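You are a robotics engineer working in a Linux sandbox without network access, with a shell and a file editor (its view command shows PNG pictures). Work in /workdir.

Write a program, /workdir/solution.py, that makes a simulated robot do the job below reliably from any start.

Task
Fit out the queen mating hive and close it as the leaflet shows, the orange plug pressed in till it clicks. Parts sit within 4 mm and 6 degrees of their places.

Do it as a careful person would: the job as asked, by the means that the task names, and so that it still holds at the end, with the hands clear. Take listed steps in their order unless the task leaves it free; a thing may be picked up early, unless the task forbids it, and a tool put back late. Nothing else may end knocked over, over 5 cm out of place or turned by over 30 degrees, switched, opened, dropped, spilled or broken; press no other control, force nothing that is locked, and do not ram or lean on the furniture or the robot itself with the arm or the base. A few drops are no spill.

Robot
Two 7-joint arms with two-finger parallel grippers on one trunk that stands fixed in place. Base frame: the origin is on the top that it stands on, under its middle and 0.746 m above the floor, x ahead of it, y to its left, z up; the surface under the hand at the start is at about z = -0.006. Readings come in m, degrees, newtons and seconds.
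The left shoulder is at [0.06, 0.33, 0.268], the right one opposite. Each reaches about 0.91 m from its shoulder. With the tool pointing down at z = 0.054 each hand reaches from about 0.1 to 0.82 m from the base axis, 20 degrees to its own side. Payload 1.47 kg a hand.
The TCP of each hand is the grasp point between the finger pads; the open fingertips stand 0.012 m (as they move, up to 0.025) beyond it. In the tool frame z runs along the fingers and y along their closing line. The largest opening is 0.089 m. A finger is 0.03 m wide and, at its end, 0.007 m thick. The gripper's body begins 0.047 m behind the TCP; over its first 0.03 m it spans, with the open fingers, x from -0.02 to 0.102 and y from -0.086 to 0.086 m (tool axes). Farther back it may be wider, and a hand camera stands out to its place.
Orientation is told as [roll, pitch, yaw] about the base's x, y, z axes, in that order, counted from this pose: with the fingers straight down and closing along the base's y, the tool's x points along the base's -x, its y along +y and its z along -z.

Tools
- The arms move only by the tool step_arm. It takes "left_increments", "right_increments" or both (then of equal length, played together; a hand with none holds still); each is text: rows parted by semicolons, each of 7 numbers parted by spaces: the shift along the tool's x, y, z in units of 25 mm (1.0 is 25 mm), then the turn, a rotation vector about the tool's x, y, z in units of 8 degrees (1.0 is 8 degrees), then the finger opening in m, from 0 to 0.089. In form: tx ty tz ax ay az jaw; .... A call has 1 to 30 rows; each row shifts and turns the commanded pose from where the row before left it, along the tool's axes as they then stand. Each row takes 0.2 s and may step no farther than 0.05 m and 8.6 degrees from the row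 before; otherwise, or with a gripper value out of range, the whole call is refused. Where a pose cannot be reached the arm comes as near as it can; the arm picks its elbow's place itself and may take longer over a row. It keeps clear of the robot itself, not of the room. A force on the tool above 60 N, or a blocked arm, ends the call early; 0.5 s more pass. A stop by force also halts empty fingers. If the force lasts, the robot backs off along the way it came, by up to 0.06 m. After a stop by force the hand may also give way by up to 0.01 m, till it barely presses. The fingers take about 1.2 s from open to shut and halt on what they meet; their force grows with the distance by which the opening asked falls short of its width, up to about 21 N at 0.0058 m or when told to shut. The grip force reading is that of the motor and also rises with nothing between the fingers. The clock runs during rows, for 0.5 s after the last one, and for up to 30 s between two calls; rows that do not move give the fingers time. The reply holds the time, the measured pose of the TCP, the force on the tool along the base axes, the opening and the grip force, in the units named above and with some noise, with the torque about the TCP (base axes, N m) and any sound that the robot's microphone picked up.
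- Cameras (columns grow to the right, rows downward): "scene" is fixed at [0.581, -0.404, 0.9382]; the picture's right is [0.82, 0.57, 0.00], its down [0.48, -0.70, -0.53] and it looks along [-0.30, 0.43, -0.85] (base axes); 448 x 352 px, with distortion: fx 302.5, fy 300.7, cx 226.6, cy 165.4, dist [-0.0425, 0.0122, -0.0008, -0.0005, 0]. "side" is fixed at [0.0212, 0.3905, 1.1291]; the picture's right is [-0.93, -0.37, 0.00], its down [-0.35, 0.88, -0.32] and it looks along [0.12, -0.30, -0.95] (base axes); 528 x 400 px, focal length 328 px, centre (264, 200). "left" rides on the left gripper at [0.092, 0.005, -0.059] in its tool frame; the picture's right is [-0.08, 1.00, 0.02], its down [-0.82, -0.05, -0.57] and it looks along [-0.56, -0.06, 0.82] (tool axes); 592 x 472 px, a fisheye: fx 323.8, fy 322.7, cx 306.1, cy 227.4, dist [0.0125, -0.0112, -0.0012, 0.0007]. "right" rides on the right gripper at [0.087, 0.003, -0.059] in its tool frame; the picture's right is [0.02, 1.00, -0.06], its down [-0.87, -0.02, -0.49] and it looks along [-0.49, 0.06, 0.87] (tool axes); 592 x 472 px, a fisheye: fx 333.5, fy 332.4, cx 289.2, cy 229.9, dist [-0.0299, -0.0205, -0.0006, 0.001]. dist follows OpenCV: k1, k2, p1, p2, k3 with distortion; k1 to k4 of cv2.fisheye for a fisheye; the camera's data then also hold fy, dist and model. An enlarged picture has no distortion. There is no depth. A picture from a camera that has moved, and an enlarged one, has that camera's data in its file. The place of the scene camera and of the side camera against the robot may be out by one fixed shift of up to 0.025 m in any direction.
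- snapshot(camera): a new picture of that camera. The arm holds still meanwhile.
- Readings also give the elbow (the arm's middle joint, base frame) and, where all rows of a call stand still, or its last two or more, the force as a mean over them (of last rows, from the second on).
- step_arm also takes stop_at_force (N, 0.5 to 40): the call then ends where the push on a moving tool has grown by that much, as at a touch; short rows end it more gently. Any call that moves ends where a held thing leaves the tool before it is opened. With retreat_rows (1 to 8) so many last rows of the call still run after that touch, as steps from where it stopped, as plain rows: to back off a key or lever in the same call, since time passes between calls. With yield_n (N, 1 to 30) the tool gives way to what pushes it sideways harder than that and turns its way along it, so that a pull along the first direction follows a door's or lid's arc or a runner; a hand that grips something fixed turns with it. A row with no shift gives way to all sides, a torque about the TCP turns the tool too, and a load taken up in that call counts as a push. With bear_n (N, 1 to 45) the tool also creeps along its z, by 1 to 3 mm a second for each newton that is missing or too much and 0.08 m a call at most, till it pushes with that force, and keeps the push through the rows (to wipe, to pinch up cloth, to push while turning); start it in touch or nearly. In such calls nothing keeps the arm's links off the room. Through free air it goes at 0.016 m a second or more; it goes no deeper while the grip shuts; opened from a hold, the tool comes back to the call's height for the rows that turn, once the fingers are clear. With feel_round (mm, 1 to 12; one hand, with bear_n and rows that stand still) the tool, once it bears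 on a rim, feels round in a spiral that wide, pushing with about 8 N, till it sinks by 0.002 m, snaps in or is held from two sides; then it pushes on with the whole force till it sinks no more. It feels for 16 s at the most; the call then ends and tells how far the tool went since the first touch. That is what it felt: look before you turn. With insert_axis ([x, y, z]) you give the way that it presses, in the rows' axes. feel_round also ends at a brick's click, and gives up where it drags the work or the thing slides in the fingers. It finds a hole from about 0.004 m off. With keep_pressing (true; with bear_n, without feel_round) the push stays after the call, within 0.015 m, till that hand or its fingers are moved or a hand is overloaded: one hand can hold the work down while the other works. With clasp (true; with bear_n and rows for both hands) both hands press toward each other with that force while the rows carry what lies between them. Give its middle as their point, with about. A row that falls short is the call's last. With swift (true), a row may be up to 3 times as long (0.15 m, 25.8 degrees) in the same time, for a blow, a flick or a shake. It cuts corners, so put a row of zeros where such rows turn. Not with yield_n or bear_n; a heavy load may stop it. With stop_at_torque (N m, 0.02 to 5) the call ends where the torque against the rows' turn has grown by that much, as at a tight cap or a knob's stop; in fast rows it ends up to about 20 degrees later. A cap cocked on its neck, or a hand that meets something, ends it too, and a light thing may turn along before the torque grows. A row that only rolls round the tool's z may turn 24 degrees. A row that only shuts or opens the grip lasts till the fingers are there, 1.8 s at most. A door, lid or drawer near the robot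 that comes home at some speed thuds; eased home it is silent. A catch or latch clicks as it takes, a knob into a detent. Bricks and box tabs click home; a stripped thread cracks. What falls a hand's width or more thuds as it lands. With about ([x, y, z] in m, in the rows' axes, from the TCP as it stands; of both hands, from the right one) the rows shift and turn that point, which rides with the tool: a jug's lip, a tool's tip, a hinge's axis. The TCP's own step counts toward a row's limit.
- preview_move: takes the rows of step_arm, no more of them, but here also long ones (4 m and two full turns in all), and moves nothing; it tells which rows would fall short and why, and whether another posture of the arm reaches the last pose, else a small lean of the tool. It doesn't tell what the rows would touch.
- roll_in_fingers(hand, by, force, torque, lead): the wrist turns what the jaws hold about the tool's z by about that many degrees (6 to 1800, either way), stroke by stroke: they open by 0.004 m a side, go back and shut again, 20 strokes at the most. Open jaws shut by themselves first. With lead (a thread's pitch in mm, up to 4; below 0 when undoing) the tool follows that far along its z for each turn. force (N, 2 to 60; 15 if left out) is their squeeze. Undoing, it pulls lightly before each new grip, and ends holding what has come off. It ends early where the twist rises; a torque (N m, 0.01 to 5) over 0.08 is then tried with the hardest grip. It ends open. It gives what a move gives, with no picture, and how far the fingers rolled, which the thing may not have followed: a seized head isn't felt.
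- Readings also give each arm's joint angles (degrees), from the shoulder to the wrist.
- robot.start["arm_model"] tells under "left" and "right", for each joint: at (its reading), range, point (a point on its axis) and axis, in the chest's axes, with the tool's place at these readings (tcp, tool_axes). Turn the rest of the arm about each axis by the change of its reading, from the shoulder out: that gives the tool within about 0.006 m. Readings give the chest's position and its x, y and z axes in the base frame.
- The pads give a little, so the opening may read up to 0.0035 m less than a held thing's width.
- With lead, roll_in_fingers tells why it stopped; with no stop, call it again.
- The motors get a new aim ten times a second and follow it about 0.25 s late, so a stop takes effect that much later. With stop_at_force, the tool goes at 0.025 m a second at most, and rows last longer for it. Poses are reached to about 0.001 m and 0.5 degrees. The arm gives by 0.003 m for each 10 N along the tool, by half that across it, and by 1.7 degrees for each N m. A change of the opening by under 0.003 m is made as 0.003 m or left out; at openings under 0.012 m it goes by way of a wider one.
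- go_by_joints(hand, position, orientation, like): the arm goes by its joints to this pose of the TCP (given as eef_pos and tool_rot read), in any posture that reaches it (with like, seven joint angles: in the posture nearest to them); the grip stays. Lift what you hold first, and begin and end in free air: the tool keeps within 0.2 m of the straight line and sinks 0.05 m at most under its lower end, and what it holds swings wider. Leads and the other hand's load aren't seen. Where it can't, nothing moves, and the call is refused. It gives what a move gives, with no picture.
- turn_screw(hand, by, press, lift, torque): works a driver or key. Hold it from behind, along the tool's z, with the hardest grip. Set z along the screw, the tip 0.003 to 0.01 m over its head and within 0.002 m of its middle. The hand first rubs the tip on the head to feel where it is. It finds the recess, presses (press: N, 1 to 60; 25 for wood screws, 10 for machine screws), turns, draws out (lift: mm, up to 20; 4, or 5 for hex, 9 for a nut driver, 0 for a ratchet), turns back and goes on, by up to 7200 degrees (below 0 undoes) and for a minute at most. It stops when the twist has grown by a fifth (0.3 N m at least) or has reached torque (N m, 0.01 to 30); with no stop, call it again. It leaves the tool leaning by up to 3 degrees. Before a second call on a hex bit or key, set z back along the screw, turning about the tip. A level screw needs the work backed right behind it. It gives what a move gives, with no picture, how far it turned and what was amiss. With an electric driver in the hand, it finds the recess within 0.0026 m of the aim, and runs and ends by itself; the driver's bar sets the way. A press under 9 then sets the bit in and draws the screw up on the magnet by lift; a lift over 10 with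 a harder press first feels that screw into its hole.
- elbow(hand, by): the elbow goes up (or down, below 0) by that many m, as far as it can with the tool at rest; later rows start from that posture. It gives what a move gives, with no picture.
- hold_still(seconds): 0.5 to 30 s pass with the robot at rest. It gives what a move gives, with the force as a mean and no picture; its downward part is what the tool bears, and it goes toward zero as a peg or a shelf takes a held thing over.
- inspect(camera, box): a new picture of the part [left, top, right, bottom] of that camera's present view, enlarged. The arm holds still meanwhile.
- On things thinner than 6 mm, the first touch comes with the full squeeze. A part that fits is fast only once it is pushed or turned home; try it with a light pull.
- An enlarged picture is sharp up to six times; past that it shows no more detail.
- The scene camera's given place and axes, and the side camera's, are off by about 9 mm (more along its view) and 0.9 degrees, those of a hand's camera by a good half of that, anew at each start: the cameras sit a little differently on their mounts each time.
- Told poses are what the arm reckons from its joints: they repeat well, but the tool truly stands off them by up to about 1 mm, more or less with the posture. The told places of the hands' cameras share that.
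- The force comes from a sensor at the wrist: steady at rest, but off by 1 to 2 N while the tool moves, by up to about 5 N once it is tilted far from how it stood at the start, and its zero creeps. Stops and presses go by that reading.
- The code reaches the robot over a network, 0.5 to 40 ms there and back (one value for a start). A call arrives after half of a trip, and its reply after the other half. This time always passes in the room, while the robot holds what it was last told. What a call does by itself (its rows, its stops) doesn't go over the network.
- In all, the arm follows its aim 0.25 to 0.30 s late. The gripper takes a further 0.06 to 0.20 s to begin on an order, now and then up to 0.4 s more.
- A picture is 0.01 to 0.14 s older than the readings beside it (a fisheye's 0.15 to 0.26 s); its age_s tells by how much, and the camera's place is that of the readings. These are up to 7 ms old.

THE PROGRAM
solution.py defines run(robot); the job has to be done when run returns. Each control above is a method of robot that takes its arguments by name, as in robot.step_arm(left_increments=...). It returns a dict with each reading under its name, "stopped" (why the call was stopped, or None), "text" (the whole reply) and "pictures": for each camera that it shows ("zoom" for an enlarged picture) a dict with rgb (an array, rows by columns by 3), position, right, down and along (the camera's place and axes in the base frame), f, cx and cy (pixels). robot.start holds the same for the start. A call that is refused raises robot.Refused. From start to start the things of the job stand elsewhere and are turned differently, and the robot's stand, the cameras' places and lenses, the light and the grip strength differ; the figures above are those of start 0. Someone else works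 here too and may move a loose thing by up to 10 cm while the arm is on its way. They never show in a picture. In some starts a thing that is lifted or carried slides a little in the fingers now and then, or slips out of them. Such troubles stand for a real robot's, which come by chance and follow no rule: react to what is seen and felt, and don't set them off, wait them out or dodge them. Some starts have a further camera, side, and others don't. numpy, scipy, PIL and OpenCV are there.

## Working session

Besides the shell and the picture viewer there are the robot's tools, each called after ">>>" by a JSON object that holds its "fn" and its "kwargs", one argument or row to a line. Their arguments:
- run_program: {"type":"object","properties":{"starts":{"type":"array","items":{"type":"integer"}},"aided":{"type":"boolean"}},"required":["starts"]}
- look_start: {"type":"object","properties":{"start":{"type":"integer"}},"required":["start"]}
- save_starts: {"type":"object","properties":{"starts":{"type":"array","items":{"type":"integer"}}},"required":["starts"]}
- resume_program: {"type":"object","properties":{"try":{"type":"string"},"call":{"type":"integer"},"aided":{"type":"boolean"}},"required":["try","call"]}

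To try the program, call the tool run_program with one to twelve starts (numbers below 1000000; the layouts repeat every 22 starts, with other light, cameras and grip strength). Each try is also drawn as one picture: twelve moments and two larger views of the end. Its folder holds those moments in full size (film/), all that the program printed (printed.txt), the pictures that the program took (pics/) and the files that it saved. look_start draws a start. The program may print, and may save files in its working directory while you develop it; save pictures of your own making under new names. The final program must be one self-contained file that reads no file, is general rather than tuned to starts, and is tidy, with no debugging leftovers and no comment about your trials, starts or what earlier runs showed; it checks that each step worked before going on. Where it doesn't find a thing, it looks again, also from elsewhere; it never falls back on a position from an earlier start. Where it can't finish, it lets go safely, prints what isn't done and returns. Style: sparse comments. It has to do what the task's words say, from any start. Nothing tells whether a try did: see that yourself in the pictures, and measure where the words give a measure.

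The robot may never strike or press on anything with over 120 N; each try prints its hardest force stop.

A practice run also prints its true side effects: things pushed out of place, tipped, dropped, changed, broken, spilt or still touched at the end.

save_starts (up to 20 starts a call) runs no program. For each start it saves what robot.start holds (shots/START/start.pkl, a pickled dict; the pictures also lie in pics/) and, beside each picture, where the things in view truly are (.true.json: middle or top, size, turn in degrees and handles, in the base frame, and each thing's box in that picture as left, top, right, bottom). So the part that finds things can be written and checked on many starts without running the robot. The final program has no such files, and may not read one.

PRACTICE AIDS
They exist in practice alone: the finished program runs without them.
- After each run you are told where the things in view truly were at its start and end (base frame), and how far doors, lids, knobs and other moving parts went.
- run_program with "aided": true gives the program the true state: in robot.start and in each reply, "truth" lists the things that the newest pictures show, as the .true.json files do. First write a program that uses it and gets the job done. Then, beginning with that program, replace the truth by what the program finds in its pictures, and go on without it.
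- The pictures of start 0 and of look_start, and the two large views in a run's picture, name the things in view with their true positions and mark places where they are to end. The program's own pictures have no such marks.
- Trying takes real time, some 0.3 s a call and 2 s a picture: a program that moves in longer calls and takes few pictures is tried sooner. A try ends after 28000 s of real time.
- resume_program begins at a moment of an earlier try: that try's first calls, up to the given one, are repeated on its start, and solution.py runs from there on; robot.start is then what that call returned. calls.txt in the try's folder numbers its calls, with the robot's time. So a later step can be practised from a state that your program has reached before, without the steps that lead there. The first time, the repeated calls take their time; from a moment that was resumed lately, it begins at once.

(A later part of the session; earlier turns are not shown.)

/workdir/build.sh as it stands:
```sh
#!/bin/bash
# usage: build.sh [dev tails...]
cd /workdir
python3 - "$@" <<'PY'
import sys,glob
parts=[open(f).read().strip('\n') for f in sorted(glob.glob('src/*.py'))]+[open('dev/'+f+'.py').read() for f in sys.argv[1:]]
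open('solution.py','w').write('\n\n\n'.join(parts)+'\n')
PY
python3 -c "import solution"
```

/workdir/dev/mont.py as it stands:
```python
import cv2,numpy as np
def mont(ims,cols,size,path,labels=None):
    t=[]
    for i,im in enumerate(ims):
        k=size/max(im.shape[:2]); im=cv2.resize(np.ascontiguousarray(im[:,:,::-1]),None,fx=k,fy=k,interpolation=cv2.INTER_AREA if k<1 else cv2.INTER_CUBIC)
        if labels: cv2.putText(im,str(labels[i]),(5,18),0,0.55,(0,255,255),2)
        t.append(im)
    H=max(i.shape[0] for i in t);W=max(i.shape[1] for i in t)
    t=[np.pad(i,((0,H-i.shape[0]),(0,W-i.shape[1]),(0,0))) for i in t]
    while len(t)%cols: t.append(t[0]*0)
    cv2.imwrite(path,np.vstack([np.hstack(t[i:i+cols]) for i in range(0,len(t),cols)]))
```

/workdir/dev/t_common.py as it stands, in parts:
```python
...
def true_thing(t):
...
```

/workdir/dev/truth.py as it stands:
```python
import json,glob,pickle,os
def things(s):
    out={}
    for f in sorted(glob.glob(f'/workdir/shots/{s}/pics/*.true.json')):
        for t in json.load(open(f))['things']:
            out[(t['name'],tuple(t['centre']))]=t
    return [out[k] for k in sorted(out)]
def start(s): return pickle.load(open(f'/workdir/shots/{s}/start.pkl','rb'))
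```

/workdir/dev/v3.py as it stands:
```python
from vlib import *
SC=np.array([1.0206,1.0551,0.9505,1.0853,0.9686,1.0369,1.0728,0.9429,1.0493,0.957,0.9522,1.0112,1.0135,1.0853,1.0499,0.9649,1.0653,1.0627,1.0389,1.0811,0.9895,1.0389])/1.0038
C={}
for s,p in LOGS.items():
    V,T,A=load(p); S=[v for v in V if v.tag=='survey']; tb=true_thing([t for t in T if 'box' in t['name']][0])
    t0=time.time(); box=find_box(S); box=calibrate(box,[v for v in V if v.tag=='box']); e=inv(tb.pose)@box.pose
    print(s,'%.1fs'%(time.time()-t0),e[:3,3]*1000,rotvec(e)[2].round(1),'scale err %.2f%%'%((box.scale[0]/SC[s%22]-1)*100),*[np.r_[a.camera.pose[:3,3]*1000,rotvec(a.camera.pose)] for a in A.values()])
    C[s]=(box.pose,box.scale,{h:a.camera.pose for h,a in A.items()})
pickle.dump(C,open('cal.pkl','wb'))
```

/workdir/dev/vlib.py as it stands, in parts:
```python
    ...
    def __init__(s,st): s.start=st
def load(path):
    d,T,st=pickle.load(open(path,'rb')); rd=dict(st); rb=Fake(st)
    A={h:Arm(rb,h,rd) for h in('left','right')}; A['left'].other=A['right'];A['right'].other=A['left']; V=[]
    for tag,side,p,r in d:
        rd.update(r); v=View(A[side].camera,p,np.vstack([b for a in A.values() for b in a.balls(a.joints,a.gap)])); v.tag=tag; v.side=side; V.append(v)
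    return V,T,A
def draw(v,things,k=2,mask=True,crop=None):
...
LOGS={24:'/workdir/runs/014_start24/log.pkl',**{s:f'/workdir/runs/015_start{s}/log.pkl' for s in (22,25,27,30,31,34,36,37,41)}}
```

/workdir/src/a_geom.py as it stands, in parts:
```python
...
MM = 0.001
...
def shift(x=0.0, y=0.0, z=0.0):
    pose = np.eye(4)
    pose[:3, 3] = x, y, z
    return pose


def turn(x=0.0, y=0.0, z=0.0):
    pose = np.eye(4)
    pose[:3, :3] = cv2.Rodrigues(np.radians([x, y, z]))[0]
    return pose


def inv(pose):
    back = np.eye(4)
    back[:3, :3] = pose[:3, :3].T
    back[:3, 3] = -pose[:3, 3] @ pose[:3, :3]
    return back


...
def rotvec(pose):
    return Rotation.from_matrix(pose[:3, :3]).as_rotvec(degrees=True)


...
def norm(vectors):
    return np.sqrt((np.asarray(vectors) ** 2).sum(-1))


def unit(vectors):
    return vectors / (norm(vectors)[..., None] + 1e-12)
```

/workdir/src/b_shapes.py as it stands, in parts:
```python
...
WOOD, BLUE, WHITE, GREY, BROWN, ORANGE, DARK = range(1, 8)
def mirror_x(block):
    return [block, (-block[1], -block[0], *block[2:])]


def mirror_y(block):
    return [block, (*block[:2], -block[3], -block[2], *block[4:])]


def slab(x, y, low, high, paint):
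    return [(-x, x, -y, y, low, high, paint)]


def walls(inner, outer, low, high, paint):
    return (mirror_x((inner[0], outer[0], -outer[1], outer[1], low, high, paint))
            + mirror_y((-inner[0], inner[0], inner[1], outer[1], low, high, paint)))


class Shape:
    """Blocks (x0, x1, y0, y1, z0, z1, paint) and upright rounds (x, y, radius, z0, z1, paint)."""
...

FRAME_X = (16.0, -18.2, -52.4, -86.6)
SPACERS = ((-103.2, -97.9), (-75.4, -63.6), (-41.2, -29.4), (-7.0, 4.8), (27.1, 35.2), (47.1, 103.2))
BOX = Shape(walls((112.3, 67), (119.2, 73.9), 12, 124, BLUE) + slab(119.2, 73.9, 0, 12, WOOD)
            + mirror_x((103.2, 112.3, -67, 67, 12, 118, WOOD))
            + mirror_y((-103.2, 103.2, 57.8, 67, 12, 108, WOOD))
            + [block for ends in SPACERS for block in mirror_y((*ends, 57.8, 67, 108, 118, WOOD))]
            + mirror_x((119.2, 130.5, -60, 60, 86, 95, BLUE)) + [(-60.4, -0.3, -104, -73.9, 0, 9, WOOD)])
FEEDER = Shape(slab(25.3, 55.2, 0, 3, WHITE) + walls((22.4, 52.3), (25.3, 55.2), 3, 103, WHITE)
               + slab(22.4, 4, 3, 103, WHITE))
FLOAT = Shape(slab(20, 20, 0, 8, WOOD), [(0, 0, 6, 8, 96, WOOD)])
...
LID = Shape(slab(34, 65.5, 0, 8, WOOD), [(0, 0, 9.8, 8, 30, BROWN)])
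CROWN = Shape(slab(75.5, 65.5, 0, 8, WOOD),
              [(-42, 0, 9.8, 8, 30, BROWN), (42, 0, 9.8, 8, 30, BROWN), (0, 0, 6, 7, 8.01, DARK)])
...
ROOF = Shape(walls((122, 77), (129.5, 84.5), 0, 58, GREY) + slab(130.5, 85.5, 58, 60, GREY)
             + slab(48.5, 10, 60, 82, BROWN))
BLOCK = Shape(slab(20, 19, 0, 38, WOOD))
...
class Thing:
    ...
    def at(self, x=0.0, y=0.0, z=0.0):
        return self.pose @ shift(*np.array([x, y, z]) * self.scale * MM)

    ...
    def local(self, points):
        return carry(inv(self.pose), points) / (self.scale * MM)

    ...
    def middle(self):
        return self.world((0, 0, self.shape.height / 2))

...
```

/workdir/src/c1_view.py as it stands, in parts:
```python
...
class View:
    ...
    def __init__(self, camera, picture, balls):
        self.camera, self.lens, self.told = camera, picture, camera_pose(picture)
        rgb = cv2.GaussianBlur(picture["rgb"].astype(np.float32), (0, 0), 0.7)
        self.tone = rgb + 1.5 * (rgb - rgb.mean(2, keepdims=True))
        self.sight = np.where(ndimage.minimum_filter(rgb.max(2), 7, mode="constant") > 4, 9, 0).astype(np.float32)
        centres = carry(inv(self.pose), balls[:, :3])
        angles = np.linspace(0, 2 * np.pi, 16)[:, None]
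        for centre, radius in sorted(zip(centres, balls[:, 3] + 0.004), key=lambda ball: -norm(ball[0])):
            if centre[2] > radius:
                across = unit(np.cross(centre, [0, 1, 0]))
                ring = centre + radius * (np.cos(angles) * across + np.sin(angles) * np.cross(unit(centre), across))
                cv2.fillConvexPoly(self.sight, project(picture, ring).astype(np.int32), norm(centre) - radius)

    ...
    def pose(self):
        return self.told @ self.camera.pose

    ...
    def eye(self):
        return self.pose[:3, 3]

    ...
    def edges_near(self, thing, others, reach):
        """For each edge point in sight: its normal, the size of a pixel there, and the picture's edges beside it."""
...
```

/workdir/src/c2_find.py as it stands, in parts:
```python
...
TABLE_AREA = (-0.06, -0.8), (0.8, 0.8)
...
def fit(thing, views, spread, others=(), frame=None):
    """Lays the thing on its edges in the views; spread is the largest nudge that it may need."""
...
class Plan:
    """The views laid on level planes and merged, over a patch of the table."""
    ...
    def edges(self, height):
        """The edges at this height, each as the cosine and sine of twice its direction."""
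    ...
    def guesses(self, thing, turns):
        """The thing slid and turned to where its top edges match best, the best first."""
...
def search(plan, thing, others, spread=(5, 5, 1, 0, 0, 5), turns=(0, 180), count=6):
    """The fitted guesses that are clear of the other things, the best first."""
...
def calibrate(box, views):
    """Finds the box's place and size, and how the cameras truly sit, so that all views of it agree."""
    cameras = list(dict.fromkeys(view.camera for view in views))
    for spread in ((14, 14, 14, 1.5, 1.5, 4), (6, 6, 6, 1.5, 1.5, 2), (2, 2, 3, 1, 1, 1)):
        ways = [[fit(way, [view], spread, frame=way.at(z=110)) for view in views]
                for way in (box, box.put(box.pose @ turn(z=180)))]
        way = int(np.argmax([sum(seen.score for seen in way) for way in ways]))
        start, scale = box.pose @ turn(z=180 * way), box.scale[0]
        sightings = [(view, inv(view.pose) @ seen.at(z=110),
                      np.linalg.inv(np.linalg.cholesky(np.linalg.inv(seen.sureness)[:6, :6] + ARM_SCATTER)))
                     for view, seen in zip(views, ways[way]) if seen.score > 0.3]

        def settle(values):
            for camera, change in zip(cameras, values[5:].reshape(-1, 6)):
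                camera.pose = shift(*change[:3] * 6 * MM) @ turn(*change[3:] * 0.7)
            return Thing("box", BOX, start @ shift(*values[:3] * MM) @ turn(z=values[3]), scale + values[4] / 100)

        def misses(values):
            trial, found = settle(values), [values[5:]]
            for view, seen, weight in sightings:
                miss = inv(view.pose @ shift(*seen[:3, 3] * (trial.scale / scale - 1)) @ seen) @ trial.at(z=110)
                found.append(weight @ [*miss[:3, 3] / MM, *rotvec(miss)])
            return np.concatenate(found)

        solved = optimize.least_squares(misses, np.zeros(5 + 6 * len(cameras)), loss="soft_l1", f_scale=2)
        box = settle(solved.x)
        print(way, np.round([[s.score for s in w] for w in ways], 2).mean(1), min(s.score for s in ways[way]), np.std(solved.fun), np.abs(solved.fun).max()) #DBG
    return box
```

```bash
cd /workdir && sed -i 's/for spread in ((14, 14, 14, 1.5, 1.5, 4), (6, 6, 6, 1.5, 1.5, 2), (2, 2, 3, 1, 1, 1)):/for spread in ((25, 25, 35, 1.5, 1.5, 3), (10, 10, 14, 1.5, 1.5, 2), (3, 3, 4, 1, 1, 1)):/' src/c2_find.py && ./build.sh t_common && cd dev && python3 v3.py | awk 'NR%4!=2' | cut -c1-90 && cat >> vlib.py <<'E'
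SC=np.array([1.0206,1.0551,0.9505,1.0853,0.9686,1.0369,1.0728,0.9429,1.0493,0.957,0.9522,1.0112,1.0135,1.0853,1.0499,0.9649,1.0653,1.0627,1.0389,1.0811,0.9895,1.0389])/1.0038
def edge_stats(pairs,sym=(0,1),reach=1.5,minn=150):
    import collections
    G=collections.defaultdict(list)
    for t,v,others in pairs:
        e=v.edges_near(t,others,reach*MM)
        if e is None: continue
        p,n,size,off,st=e; m=st*np.exp(-.5*(off/(reach*MM))**2); k=m.argmax(1); r=np.arange(len(k)); off=off[r,k]/MM; m=m[r,k]
        L=t.local(p); n=n@t.pose[:3,:3]; cr=t.shape.creases
        from scipy.spatial import cKDTree
        d,j=cKDTree(cr[:,:3]).query(L)
        for i in np.where(d<1e-3)[0]:
            a=np.abs(cr[j[i],3:]); 
            if a.max()<.9999: continue
            a=a.argmax(); q=L[i].copy(); nn=n[i].copy()
            for b in sym:
                if q[b]<0: q[b]*=-1; nn[b]*=-1
            G[(a,*np.round(np.delete(q,a),1).tolist())].append((*np.delete(nn,a),off[i],m[i]))
    for k in sorted(G):
        g=np.array(G[k])
        if len(g)<minn: continue
        x=np.zeros(2)
        for it in range(8):
            w=g[:,3]/(1+((g[:,2]-g[:,:2]@x)/.4)**2); x=np.linalg.solve((g[:,:2].T*w)@g[:,:2]+np.eye(2)*w.sum()*.01,(g[:,:2].T*w)@g[:,2])
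        print('xyz'[k[0]],k[1:],'n',len(g),'d',x,'str %.2f'%g[:,3].mean(),'res %.2f'%(1.5*np.median(np.abs(g[:,2]-g[:,:2]@x))))
E
cat > v5.py <<'E'
from vlib import *
C=pickle.load(open('cal.pkl','rb'))
def pairs():
  for s,p in LOGS.items():
    V,T,A=load(p); box=Thing('box',BOX,*C[s][:2])
    for h in A: A[h].camera.pose=C[s][2][h]
    for v in V:
        if v.tag=='box': yield fit(box,[v],(2,2,3,1,1,1),frame=box.at(z=110)),v,[]
edge_stats(pairs(),minn=300)
E
python3 v5.py
```

```text
1 [0.67 0.73] 0.6155799976819857 0.8561427508007204 4.712603409200676
0 [0.74 0.67] 0.6787753417727752 0.5270639237596828 2.3427100665171277
24 7.9s [-0.12  0.3   0.2 ] 0.1 scale err -0.63% [-4.01  4.92  0.09  0.13 -0.38 -0.12] [ -
1 [0.69 0.77] 0.7389300773824646 0.6706937203587603 2.2744626083149218
0 [0.77 0.69] 0.739041655444956 0.5688172671648593 1.9704474505450955
22 7.9s [-0.23  0.03  0.49] 0.4 scale err -0.64% [ 3.61 -1.63 -6.04 -0.15 -0.2  -0.38] [7.
1 [0.66 0.73] 0.6681045350315615 0.8060416482087156 2.6487617139078754
0 [0.74 0.66] 0.6917772416589469 0.7689824594898426 2.672405855191978
25 7.7s [-0.17 -0.31 -0.48] -0.1 scale err -0.49% [ 0.52 -4.49  1.28  0.31  0.5   0.41] [-
1 [0.67 0.75] 0.7029360807519848 0.5067382685966537 1.807670948126244
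0 [0.75 0.67] 0.7027125284201303 0.4801918823976733 1.7825803939440776
27 8.0s [-0.28  0.14 -0.23] -0.5 scale err -0.72% [ 6.89 -6.02 -2.91  0.13  0.12 -0.38] [-
1 [0.66 0.74] 0.691361556270226 0.712843355919607 3.217798139954342
0 [0.74 0.66] 0.6934571086004855 0.7053546980006355 3.311164587748809
30 7.9s [ 0.04 -0.03 -0.05] 0.1 scale err -0.98% [-1.04 -0.07 -7.76  0.31  0.41 -0.2 ] [-1
0 [0.74 0.67] 0.7061345975523616 0.6780884557765533 2.1943549961753495
0 [0.74 0.67] 0.7069670230491908 0.6475296957019092 2.210672613919231
31 8.1s [ 0.09  0.61 -0.15] 0.3 scale err -0.49% [ 4.28 -4.81 -9.59 -0.4   0.3  -0.38] [  
1 [0.68 0.76] 0.6720875240604758 0.7617622880259469 3.307380405022912
0 [0.75 0.68] 0.670288112849464 0.7505184308416636 3.2815836604308073
34 7.9s [0.25 0.28 0.84] 0.3 scale err -0.68% [ 2.24  3.78 -3.92  0.36  0.09 -0.3 ] [-3.29
1 [0.67 0.74] 0.7061092805283101 0.3927826945289232 1.0878974817194682
0 [0.74 0.67] 0.7044559446094733 0.3754438897647227 1.0800814286175593
36 7.7s [0.59 0.61 0.04] -0.1 scale err -0.64% [-3.36  0.66  0.06  0.57  0.12  0.08] [ 6.4
1 [0.66 0.73] 0.6764951855455054 0.9158101666969131 3.091912701320959
0 [0.73 0.66] 0.668439274947885 0.8966528186579571 3.142850318552496
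37 7.8s [-0.19  0.61  0.52] -0.4 scale err -0.70% [-2.04 -3.92 -6.41 -0.15  0.01  0.12] [ 
0 [0.7  0.63] 0.6160006796427314 0.7409573542776207 2.4412600509133497
0 [0.7  0.63] 0.6172775917435589 0.7362810378673501 2.4435636588388316
41 8.0s [ 0.42 -0.03  1.31] -0.1 scale err -0.73% [-6.15 -0.06 14.66  0.69  0.04  0.32] [-
x (57.8, 108.0) n 6315 d [-0.01 -0.03] str 0.74 res 0.17
x (57.8, 118.0) n 5940 d [-0.01  0.09] str 0.79 res 0.14
x (67.0, 108.0) n 4687 d [ 0.07 -0.28] str 0.80 res 0.19
x (67.0, 118.0) n 5904 d [ 0.12 -0.13] str 0.82 res 0.20
x (67.0, 124.0) n 14652 d [ 0.   -0.02] str 0.93 res 0.11
x (73.9, -0.0) n 2849 d [-0.17  0.08] str 0.83 res 0.44
x (73.9, 12.0) n 6437 d [0.05 0.12] str 0.90 res 0.16
x (73.9, 124.0) n 15444 d [-0.01  0.06] str 0.93 res 0.08
x (104.0, 9.0) n 840 d [ 0.15 -0.31] str 0.88 res 0.19
y (0.3, 9.0) n 317 d [0.05 0.99] str 0.78 res 0.26
y (4.8, 118.0) n 594 d [ 0.06 -2.42] str 0.52 res 0.75
y (7.0, 118.0) n 594 d [-0.11 -2.58] str 0.50 res 0.72
y (27.1, 118.0) n 594 d [ 0.13 -2.61] str 0.49 res 0.84
y (29.4, 118.0) n 594 d [-0.15 -2.43] str 0.51 res 0.93
y (35.2, 118.0) n 594 d [-0.04 -2.15] str 0.56 res 0.64
y (41.2, 118.0) n 594 d [-0.13 -2.35] str 0.52 res 0.76
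y (47.1, 118.0) n 594 d [-0.01 -2.39] str 0.48 res 0.93
y (60.4, 9.0) n 317 d [-0.14  0.8 ] str 0.80 res 0.23
y (63.6, 118.0) n 594 d [-0.21 -2.23] str 0.49 res 0.56
y (75.4, 118.0) n 594 d [-0.78 -1.04] str 0.51 res 0.75
y (97.9, 118.0) n 594 d [-0.42 -1.92] str 0.46 res 0.74
y (103.2, 118.0) n 7524 d [-0.05  0.14] str 0.90 res 0.08
y (112.3, 118.0) n 8492 d [ 0.13 -0.21] str 0.90 res 0.18
y (112.3, 124.0) n 8910 d [-0.04  0.02] str 0.92 res 0.12
y (119.2, 124.0) n 9702 d [-0.06  0.13] str 0.90 res 0.09
y (130.5, 95.0) n 3040 d [1.14 0.86] str 0.59 res 0.71
z (4.8, 57.8) n 334 d [0.21 0.3 ] str 0.47 res 0.55
z (7.0, 57.8) n 312 d [0.   0.23] str 0.44 res 0.79
z (27.1, 57.8) n 358 d [0.06 0.26] str 0.50 res 0.51
z (29.4, 57.8) n 331 d [-0.27  0.29] str 0.50 res 0.58
z (35.2, 57.8) n 339 d [0.21 0.25] str 0.42 res 1.03
z (41.2, 57.8) n 303 d [-0.01  0.19] str 0.40 res 0.94
z (47.1, 57.8) n 408 d [-0.05  0.18] str 0.52 res 0.45
z (47.1, 67.0) n 303 d [0.43 0.12] str 0.59 res 0.60
z (63.6, 57.8) n 416 d [-0.27  0.24] str 0.54 res 0.54
z (63.6, 67.0) n 316 d [ 0.32 -0.  ] str 0.64 res 0.58
z (75.4, 57.8) n 375 d [-0.06  0.02] str 0.42 res 1.34
z (97.9, 57.8) n 470 d [-0.01 -0.13] str 0.50 res 0.89
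z (97.9, 67.0) n 400 d [ 0.1  -0.02] str 0.71 res 0.42
z (119.2, 73.9) n 2010 d [-0.15 -0.03] str 0.85 res 0.17
```

```bash
cd /workdir/dev && cat > v6.py <<'E'
from vlib import *
from truth import things
import collections
G=collections.defaultdict(list)
for s in range(22):
    for t in things(s): G[t['name']].append(np.array(t['size'])*1000/SC[s])
for k,v in G.items(): print(k,np.mean(v,0),np.std(v,0))
C=pickle.load(open('cal.pkl','rb'));s=27
V,T,A=load(LOGS[s]); box=Thing('box',BOX,*C[s][:2])
for h in A: A[h].camera.pose=C[s][2][h]
from meas import load as ld
P=ld('005_start0')
mont([P[i]['rgb'] for i in range(33,41)],4,480,'/workdir/view/a.png')
E
ls ../runs | head -20; python3 v6.py
```

```text
003_start0
004_start0
005_start0
006_start0
007_start0
008_start0
008_start13
008_start19
009_start0
009_start19
010_start3
010_start5
011_start0
011_start1
011_start16
011_start19
011_start3
011_start5
012_start0
012_start1
blue hive box [260.99 177.   123.94] [0.24 0.26 0.32]
comb frame [ 20.04 131.02  94.97] [0.25 0.24 0.31]
cork float [39.9  39.9  95.99] [0.29 0.29 0.3 ]
crown board [150.98 131.02  29.95] [0.25 0.24 0.31]
frame stand [270.11 150.9   98.54] [15.22  7.65  4.58]
hive roof [260.99 171.15  82.12] [0.24 0.23 0.22]
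leaflet [432.75 198.39 273.33] [23.9  11.11 15.16]
narrow feeder lid [ 67.97 131.02  29.95] [0.32 0.24 0.31]
orange queen cell plug [22.05 22.05 44.98] [0.24 0.24 0.33]
plug block [39.9  39.9  36.02] [0.29 0.29 0.28]
white syrup feeder [ 50.92 110.09 103.05] [0.27 0.26 0.29]
wire queen excluder [  9.99 131.02 101.04] [0.35 0.24 0.3 ]
```

View /workdir/view/a.png

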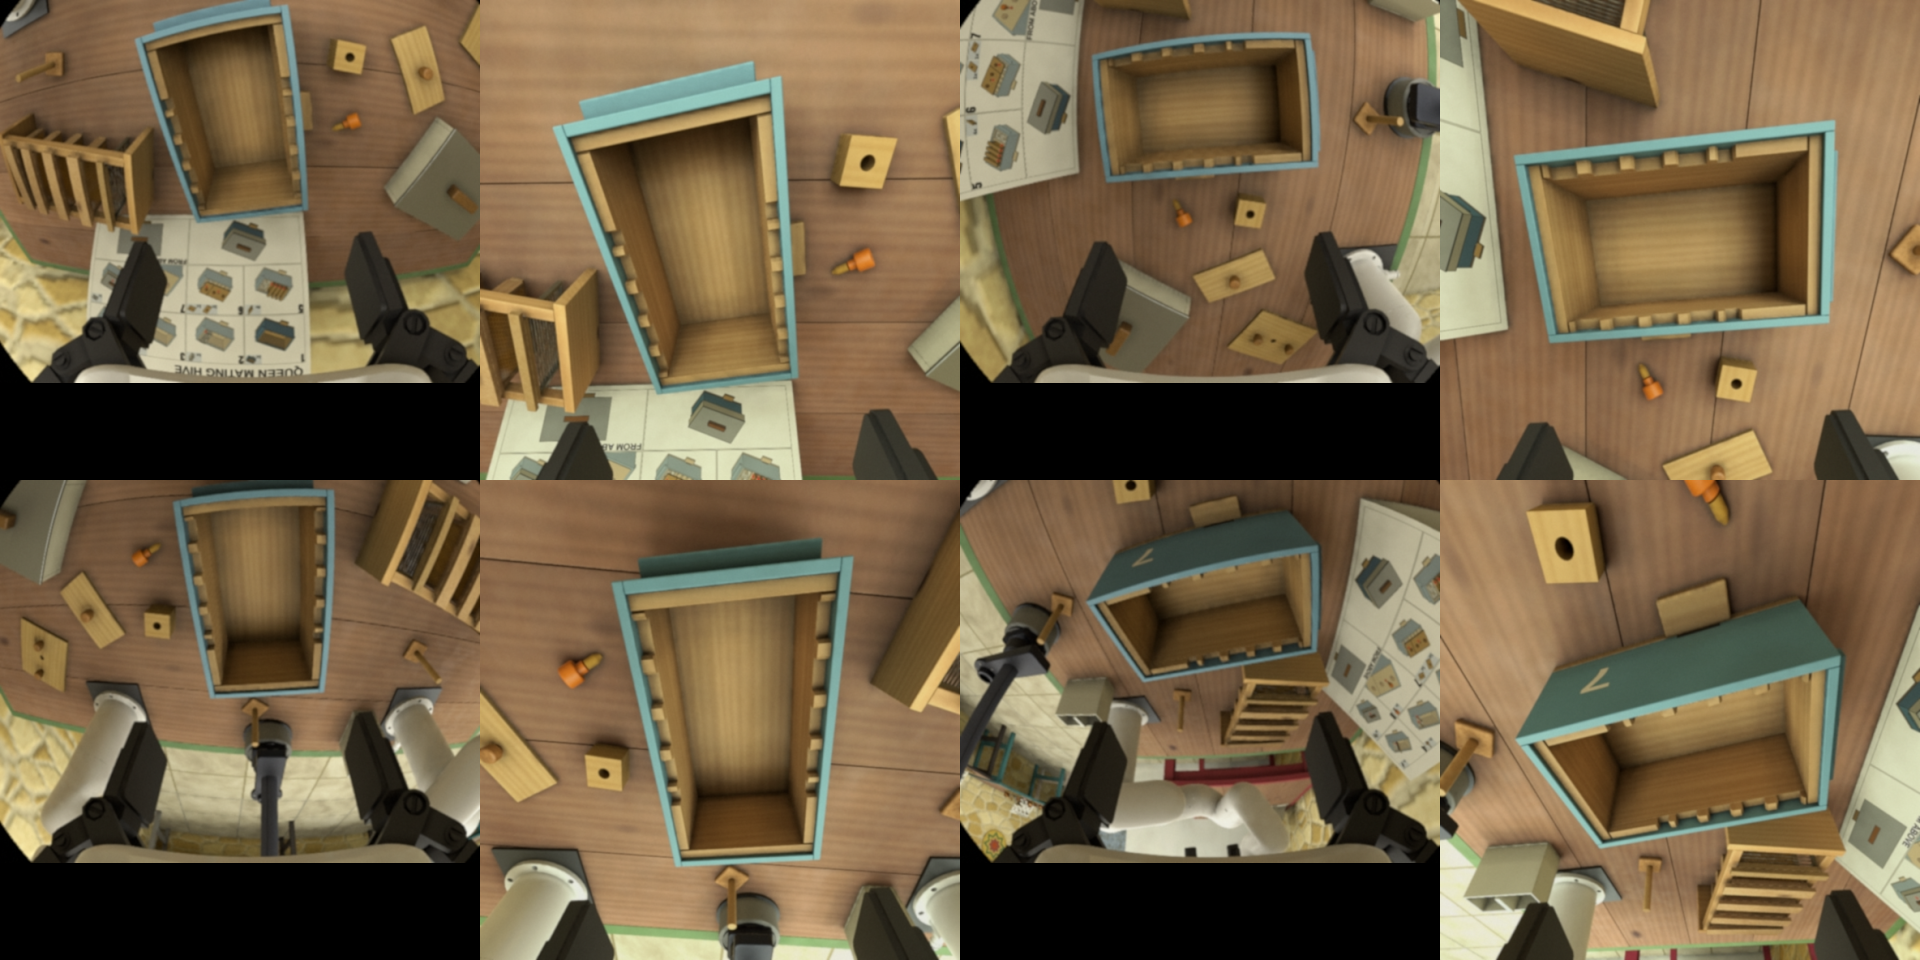

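```bash
cd /workdir && python3 - <<'E'
s=open('src/b_shapes.py').read()
i=s.index('FRAME_X = '); j=s.index('FEEDER = ')
s=s[:i]+'''FRAME_X = (16, -18, -52, -86)
SPACERS = ((-105, -97.3), (-74.8, -63.1), (-40.9, -29.1), (-6.9, 4.8), (27, 35), (46.8, 105))
BOX = Shape(walls((111.5, 66.5), (118.4, 73.4), 12.8, 124, BLUE) + slab(118.4, 73.4, 0, 12.8, WOOD)
            + mirror_x((102.5, 111.5, -66.5, 66.5, 12.8, 118, WOOD))
            + mirror_y((-102.5, 102.5, 57.4, 66.5, 12.8, 108, WOOD))
            + [block for a, b in SPACERS for block in mirror_y((a, b, 57.4, 66.5, 108, 115.6, WOOD))
               + mirror_y((a + 2.4, b - 2.4, 57.4, 66.5, 115.6, 118, WOOD))]
            + mirror_x((118.4, 130.5, -60, 60, 86, 96, BLUE)) + [(-60, 0, -103.4, -73.4, 0, 10, WOOD)])
'''+s[j:]
open('src/b_shapes.py','w').write(s)
E
sed -i '/#DBG/d' src/c2_find.py; ./build.sh t_common; cd dev; python3 v3.py | cut -c1-60; cat >> vlib.py <<'E'
def loadcal(s):
    C=pickle.load(open('/workdir/dev/cal.pkl','rb')); V,T,A=load(LOGS[s])
    for h in A: A[h].camera.pose=C[s][2][h]
    return V,T,A,Thing('box',BOX,*C[s][:2])
E
cat > v7.py <<'E'
from vlib import *
ims=[]
SH=Shape([(-216,216,0,300,-1,0,WHITE)])
for s in (22,24,27,30,31,34):
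    V,T,A,box=loadcal(s); t=[t for t in T if 'leaf' in t['name']][0]; k=t['size'][0]/.432
    lf=Thing('leaf',SH,shift(*t['centre'][:2],t['foot_top_z'][0])@turn(z=t['yaw'])@shift(y=-.099*k)@turn(x=65),k); p0=lf.pose
    f=fit(lf,V,(5,5,5,6,0,2,2,6),[box],frame=lf.pose); e=inv(p0)@f.pose
    print(s,e[:3,3]*1000,rotvec(e),f.scale/k,f.score)
    if s in(22,24): ims+=[draw(v,[f,box]) for v in V if v.tag=='survey'][1:7:2]
mont(ims,3,640,'/workdir/view/a.png')
E
python3 v7.py
```

```text
24 8.7s [-0.11  0.31 -0.45] 0.1 scale err -0.00% [-3.97  5.1
22 9.0s [-0.26  0.03 -0.49] 0.4 scale err 0.15% [ 3.72 -1.63
25 8.5s [-0.17 -0.3  -1.45] -0.1 scale err 0.24% [ 0.54 -4.5
27 8.9s [-0.29  0.14 -1.24] -0.5 scale err 0.08% [ 6.88 -5.9
30 8.7s [ 0.06 -0.03 -1.04] 0.1 scale err -0.20% [-0.94 -0.0
31 8.7s [ 0.1   0.6  -0.66] 0.2 scale err -0.01% [ 4.4  -4.7
34 8.7s [ 0.24  0.27 -0.05] 0.4 scale err 0.03% [ 2.06  3.87
36 8.5s [ 0.61  0.61 -0.75] -0.2 scale err -0.03% [-3.4   0.
37 8.9s [-0.23  0.64 -0.24] -0.3 scale err -0.06% [-2.04 -3.
41 8.8s [ 0.43 -0.03  0.28] -0.1 scale err 0.05% [-6.03  0.0
22 [-1.54  3.97  1.46] [-4.95 -0.   -0.36] [1.   1.03 1.  ] 0.6647902190262261
24 [-0.72  4.27  2.46] [-5.02  0.   -0.04] [1.   1.03 1.  ] 0.7826442179989015
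27 [0.8  4.02 1.53] [-4.98  0.    0.05] [1.   1.01 1.  ] 0.7901341551329149
30 [-1.59  2.54  0.53] [-5.01 -0.   -0.05] [1.01 1.03 1.  ] 0.7233332913137653
31 [-1.14  3.68  1.63] [-4.66 -0.   -0.62] [1.   1.03 1.  ] 0.7376024800178895
34 [-0.98  5.43  3.04] [-5.23  0.   -0.04] [1.   1.03 1.  ] 0.8151725239192265
```

View /workdir/view/a.png

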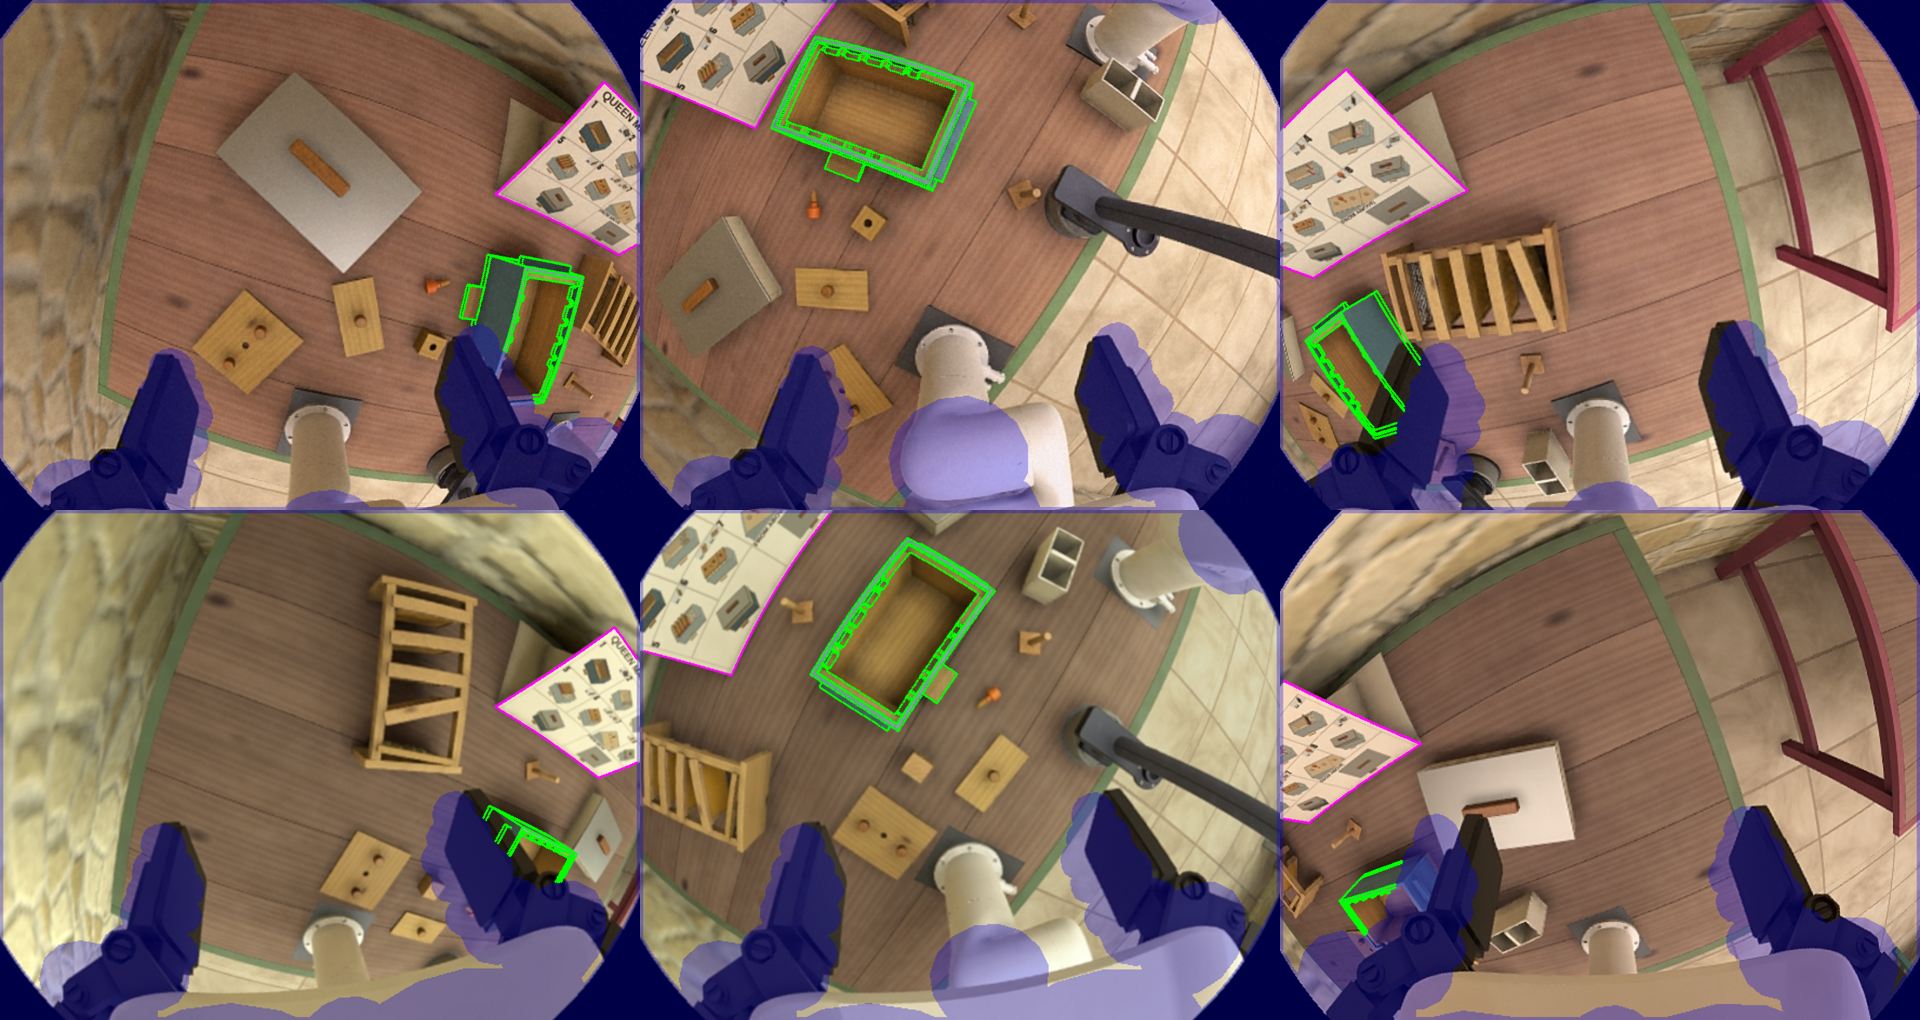

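```bash
cd /workdir && python3 - <<'E'
s=open('src/b_shapes.py').read()
s=s.replace('''STAND = ''','''LEAFLET = Shape(slab(216, 155, 0, 1, WHITE))
EASEL = Shape([(-216, 216, 60, 120, 0, 270, WHITE)])
STAND = ''')
open('src/b_shapes.py','w').write(s)
s=open('src/c1_view.py').read()
s=s.replace('''            if centre[2] > radius:
                across = unit(np.cross(centre, [0, 1, 0]))
                ring = centre + radius * (np.cos(angles) * across + np.sin(angles) * np.cross(unit(centre), across))
''','''            if centre[2] > 0 and norm(centre) > 1.2 * radius:
                across = unit(np.cross(centre, [0, 1, 0])) * radius / np.sqrt(1 - (radius / norm(centre)) ** 2)
                ring = centre + np.cos(angles) * across + np.sin(angles) * np.cross(unit(centre), across)
''')
open('src/c1_view.py','w').write(s)
s=open('dev/vlib.py').read()
s=s.replace("def load(path):","def load(path,cal=None):").replace("    for tag,side,p,r in d:","    for h in cal or (): A[h].camera.pose=cal[h]\n    for tag,side,p,r in d:").replace("V,T,A=load(LOGS[s])","V,T,A=load(LOGS[s],C[s][2])")
open('dev/vlib.py','w').write(s)
E
./build.sh t_common; cd dev; cat > v8.py <<'E'
from vlib import *
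for s in [int(a) for a in sys.argv[1:]] or LOGS:
    V,T,A,box=loadcal(s); S=[v for v in V if v.tag=='survey']; z=box.pose[2,3]; sc=box.scale; known=[box]; t0=time.time()
    def rep(name,found,n=1):
        tt=[t for t in T if name in t['name']]
        e=[min(norm(f.middle[:2]-t['centre'][:2]) for t in tt)*1000 for f in found]
        print(name,' '.join('%.2f/%.0f'%(f.score,d) for f,d in zip(found[:n+1],e)),end=' | '); known.extend(found[:n])
    coarse=Plan(S,*TABLE_AREA,.004)
    rep('roof',search(coarse,Thing('roof',ROOF,shift(z=z),sc),known,count=3))
    rep('leaf',search(coarse,Thing('l',LEAFLET,shift(z=z+.136)@turn(x=60),1),known,(15,40,8,0,0,3,6,6),(-120,-60),count=8))
    rep('stand',search(coarse,Thing('s',STAND,shift(z=z),1),known,(12,12,0,0,0,4,5,5,5),count=8))
    fine=Plan(S,*TABLE_AREA,.002)
    for name,shape,n in(('crown',CROWN,1),('lid',LID,1),('syrup',FEEDER,1),('float',FLOAT,2),('block',BLOCK,1)):
        rep(name,search(fine,Thing(name,shape,shift(z=z),sc),known),n)
    print(s,'%.0fs'%(time.time()-t0))
E
python3 v8.py
```

```text
roof 0.57/1 0.14/770 | leaf 0.84/22 0.38/127 | stand 0.55/0 0.29/581 | crown 0.55/0 0.30/234 | lid 0.53/1 0.31/246 | syrup 0.58/1 0.29/47 | float 0.47/0 0.46/0 0.16/394 | block 0.48/0 0.29/180 | 24 23s
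roof 0.53/2 0.28/435 | leaf 0.86/21 0.39/213 | stand 0.50/1 0.24/88 | crown 0.65/2 0.32/157 | lid 0.62/1 0.60/398 | syrup 0.45/2 0.24/428 | float 0.48/1 0.35/1 0.22/249 | block 0.46/0 0.31/40 | 22 25s
roof 0.46/2 0.17/763 | leaf 0.80/19 0.49/742 | stand 0.24/1168 0.23/1171 | crown 0.53/1 0.23/547 | lid 0.54/0 0.31/131 | syrup 0.52/3 0.33/226 | float 0.43/5 0.40/2 0.24/231 | block 0.49/2 0.38/585 | 25 27s
roof 0.51/1 0.16/651 | leaf 0.88/21 0.27/391 | stand 0.51/1 0.20/95 | crown 0.59/1 0.29/241 | lid 0.54/1 0.34/181 | syrup 0.51/1 0.26/308 | float 0.48/1 0.46/1 0.20/601 | block 0.41/1 0.29/242 | 27 25s
roof 0.56/1 0.19/667 | leaf 0.71/20 0.37/808 | stand 0.34/0 0.20/83 | crown 0.56/2 0.29/230 | lid 0.55/0 0.30/222 | syrup 0.41/1 0.22/295 | float 0.48/2 0.41/2 0.17/584 | block 0.43/1 0.26/452 | 30 26s
roof 0.47/1 0.16/608 | leaf 0.87/22 0.87/22 | stand 0.59/1 0.36/36 | crown 0.56/2 0.31/150 | lid 0.66/660 0.63/670 | syrup 0.52/1 0.30/343 | float 0.45/0 0.42/1 0.22/346 | block 0.50/1 0.36/595 | 31 24s
roof 0.51/0 0.20/702 | leaf 0.88/21 0.49/23 | stand 0.55/0 0.20/103 | crown 0.57/0 0.28/385 | lid 0.60/540 0.56/556 | syrup 0.49/1 0.26/377 | float 0.50/0 0.50/0 0.17/454 | block 0.39/1 0.29/465 | 34 24s
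roof 0.53/1 0.17/738 | leaf 0.70/12 0.49/821 | stand 0.26/545 0.26/506 | crown 0.59/1 0.26/446 | lid 0.61/1 0.46/482 | syrup 0.43/1 0.29/44 | float 0.46/1 0.43/1 0.19/94 | block 0.51/1 0.32/559 | 36 25s
roof 0.52/1 0.19/341 | leaf 0.75/22 0.75/22 | stand 0.43/6 0.26/76 | crown 0.39/3 0.28/461 | lid 0.56/519 0.55/493 | syrup 0.40/2 0.26/489 | float 0.45/1 0.45/2 0.18/402 | block 0.38/0 0.19/659 | 37 24s
roof 0.56/2 0.18/746 | leaf 0.86/22 0.86/22 | stand 0.44/1 0.21/88 | crown 0.55/0 0.31/405 | lid 0.59/1 0.58/537 | syrup 0.49/1 0.23/262 | float 0.46/1 0.31/1 0.20/641 | block 0.48/1 0.25/895 | 41 26s
```

```bash
cd /workdir/dev; cat > v9.py <<'E'
from vlib import *
ims=[]
for s,name in ((25,'stand'),(36,'stand'),(31,'lid')):
    V,T,A,box=loadcal(s); S=[v for v in V if v.tag=='survey']; z=box.pose[2,3]
    tt=true_thing([t for t in T if name in t['name']][0])
    pl=Plan(S,*TABLE_AREA,.004 if name=='stand' else .002); E=pl.edges(z+(.1 if name=='stand' else .008))
    hsv=np.stack([np.degrees(np.arctan2(E[...,1],E[...,0]))%360/2,np.full(E.shape[:2],200),np.clip(norm(E)*300,0,255)],-1).astype(np.uint8)
    ims.append(cv2.cvtColor(hsv,cv2.COLOR_HSV2RGB).transpose(1,0,2))
    g=list(itertools.islice(pl.guesses(Thing('s',tt.shape,shift(z=z),1 if name=='stand' else box.scale),(0,180)),40)); print([int(norm(x.middle-tt.middle)*1000) for x in g], g[0].middle,g[1].middle)
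    v=min(S,key=lambda v:norm(v.eye-tt.middle)); ims.append(draw(v,[]))
mont([ims[i] for i in(0,2,4,1,3,5)],3,640,'/workdir/view/a.png')
E
python3 v9.py
```

```text
[364, 1172, 1192, 1163, 1184, 1205, 1187, 1159, 330, 339, 700, 70, 74, 69, 84, 79, 1, 85, 334, 343, 778, 75, 88, 361, 435, 526, 440, 298, 39, 1161, 49, 504, 1330, 479, 1155, 1154, 433, 568, 462, 273] [ 0.43 -0.24  0.04] [0.23 0.57 0.04]
[419, 503, 457, 483, 529, 549, 437, 399, 738, 401, 411, 747, 399, 423, 404, 585, 618, 693, 93, 482, 44, 289, 975, 505, 580, 436, 80, 89, 5, 462, 641, 73, 407, 692, 672, 829, 624, 506, 36, 789] [ 0.4  -0.24  0.05] [0.27 0.58 0.05]
[2, 158, 226, 140, 788, 660, 526, 668, 532, 523, 538, 693, 518, 187, 170, 977, 683, 549, 645, 573, 1029, 899, 1107, 31, 657, 491, 498, 1040, 568, 561, 164, 636, 569, 264, 162, 520, 639, 789, 228, 910] [0.05 0.46 0.01] [0.02 0.61 0.01]
```

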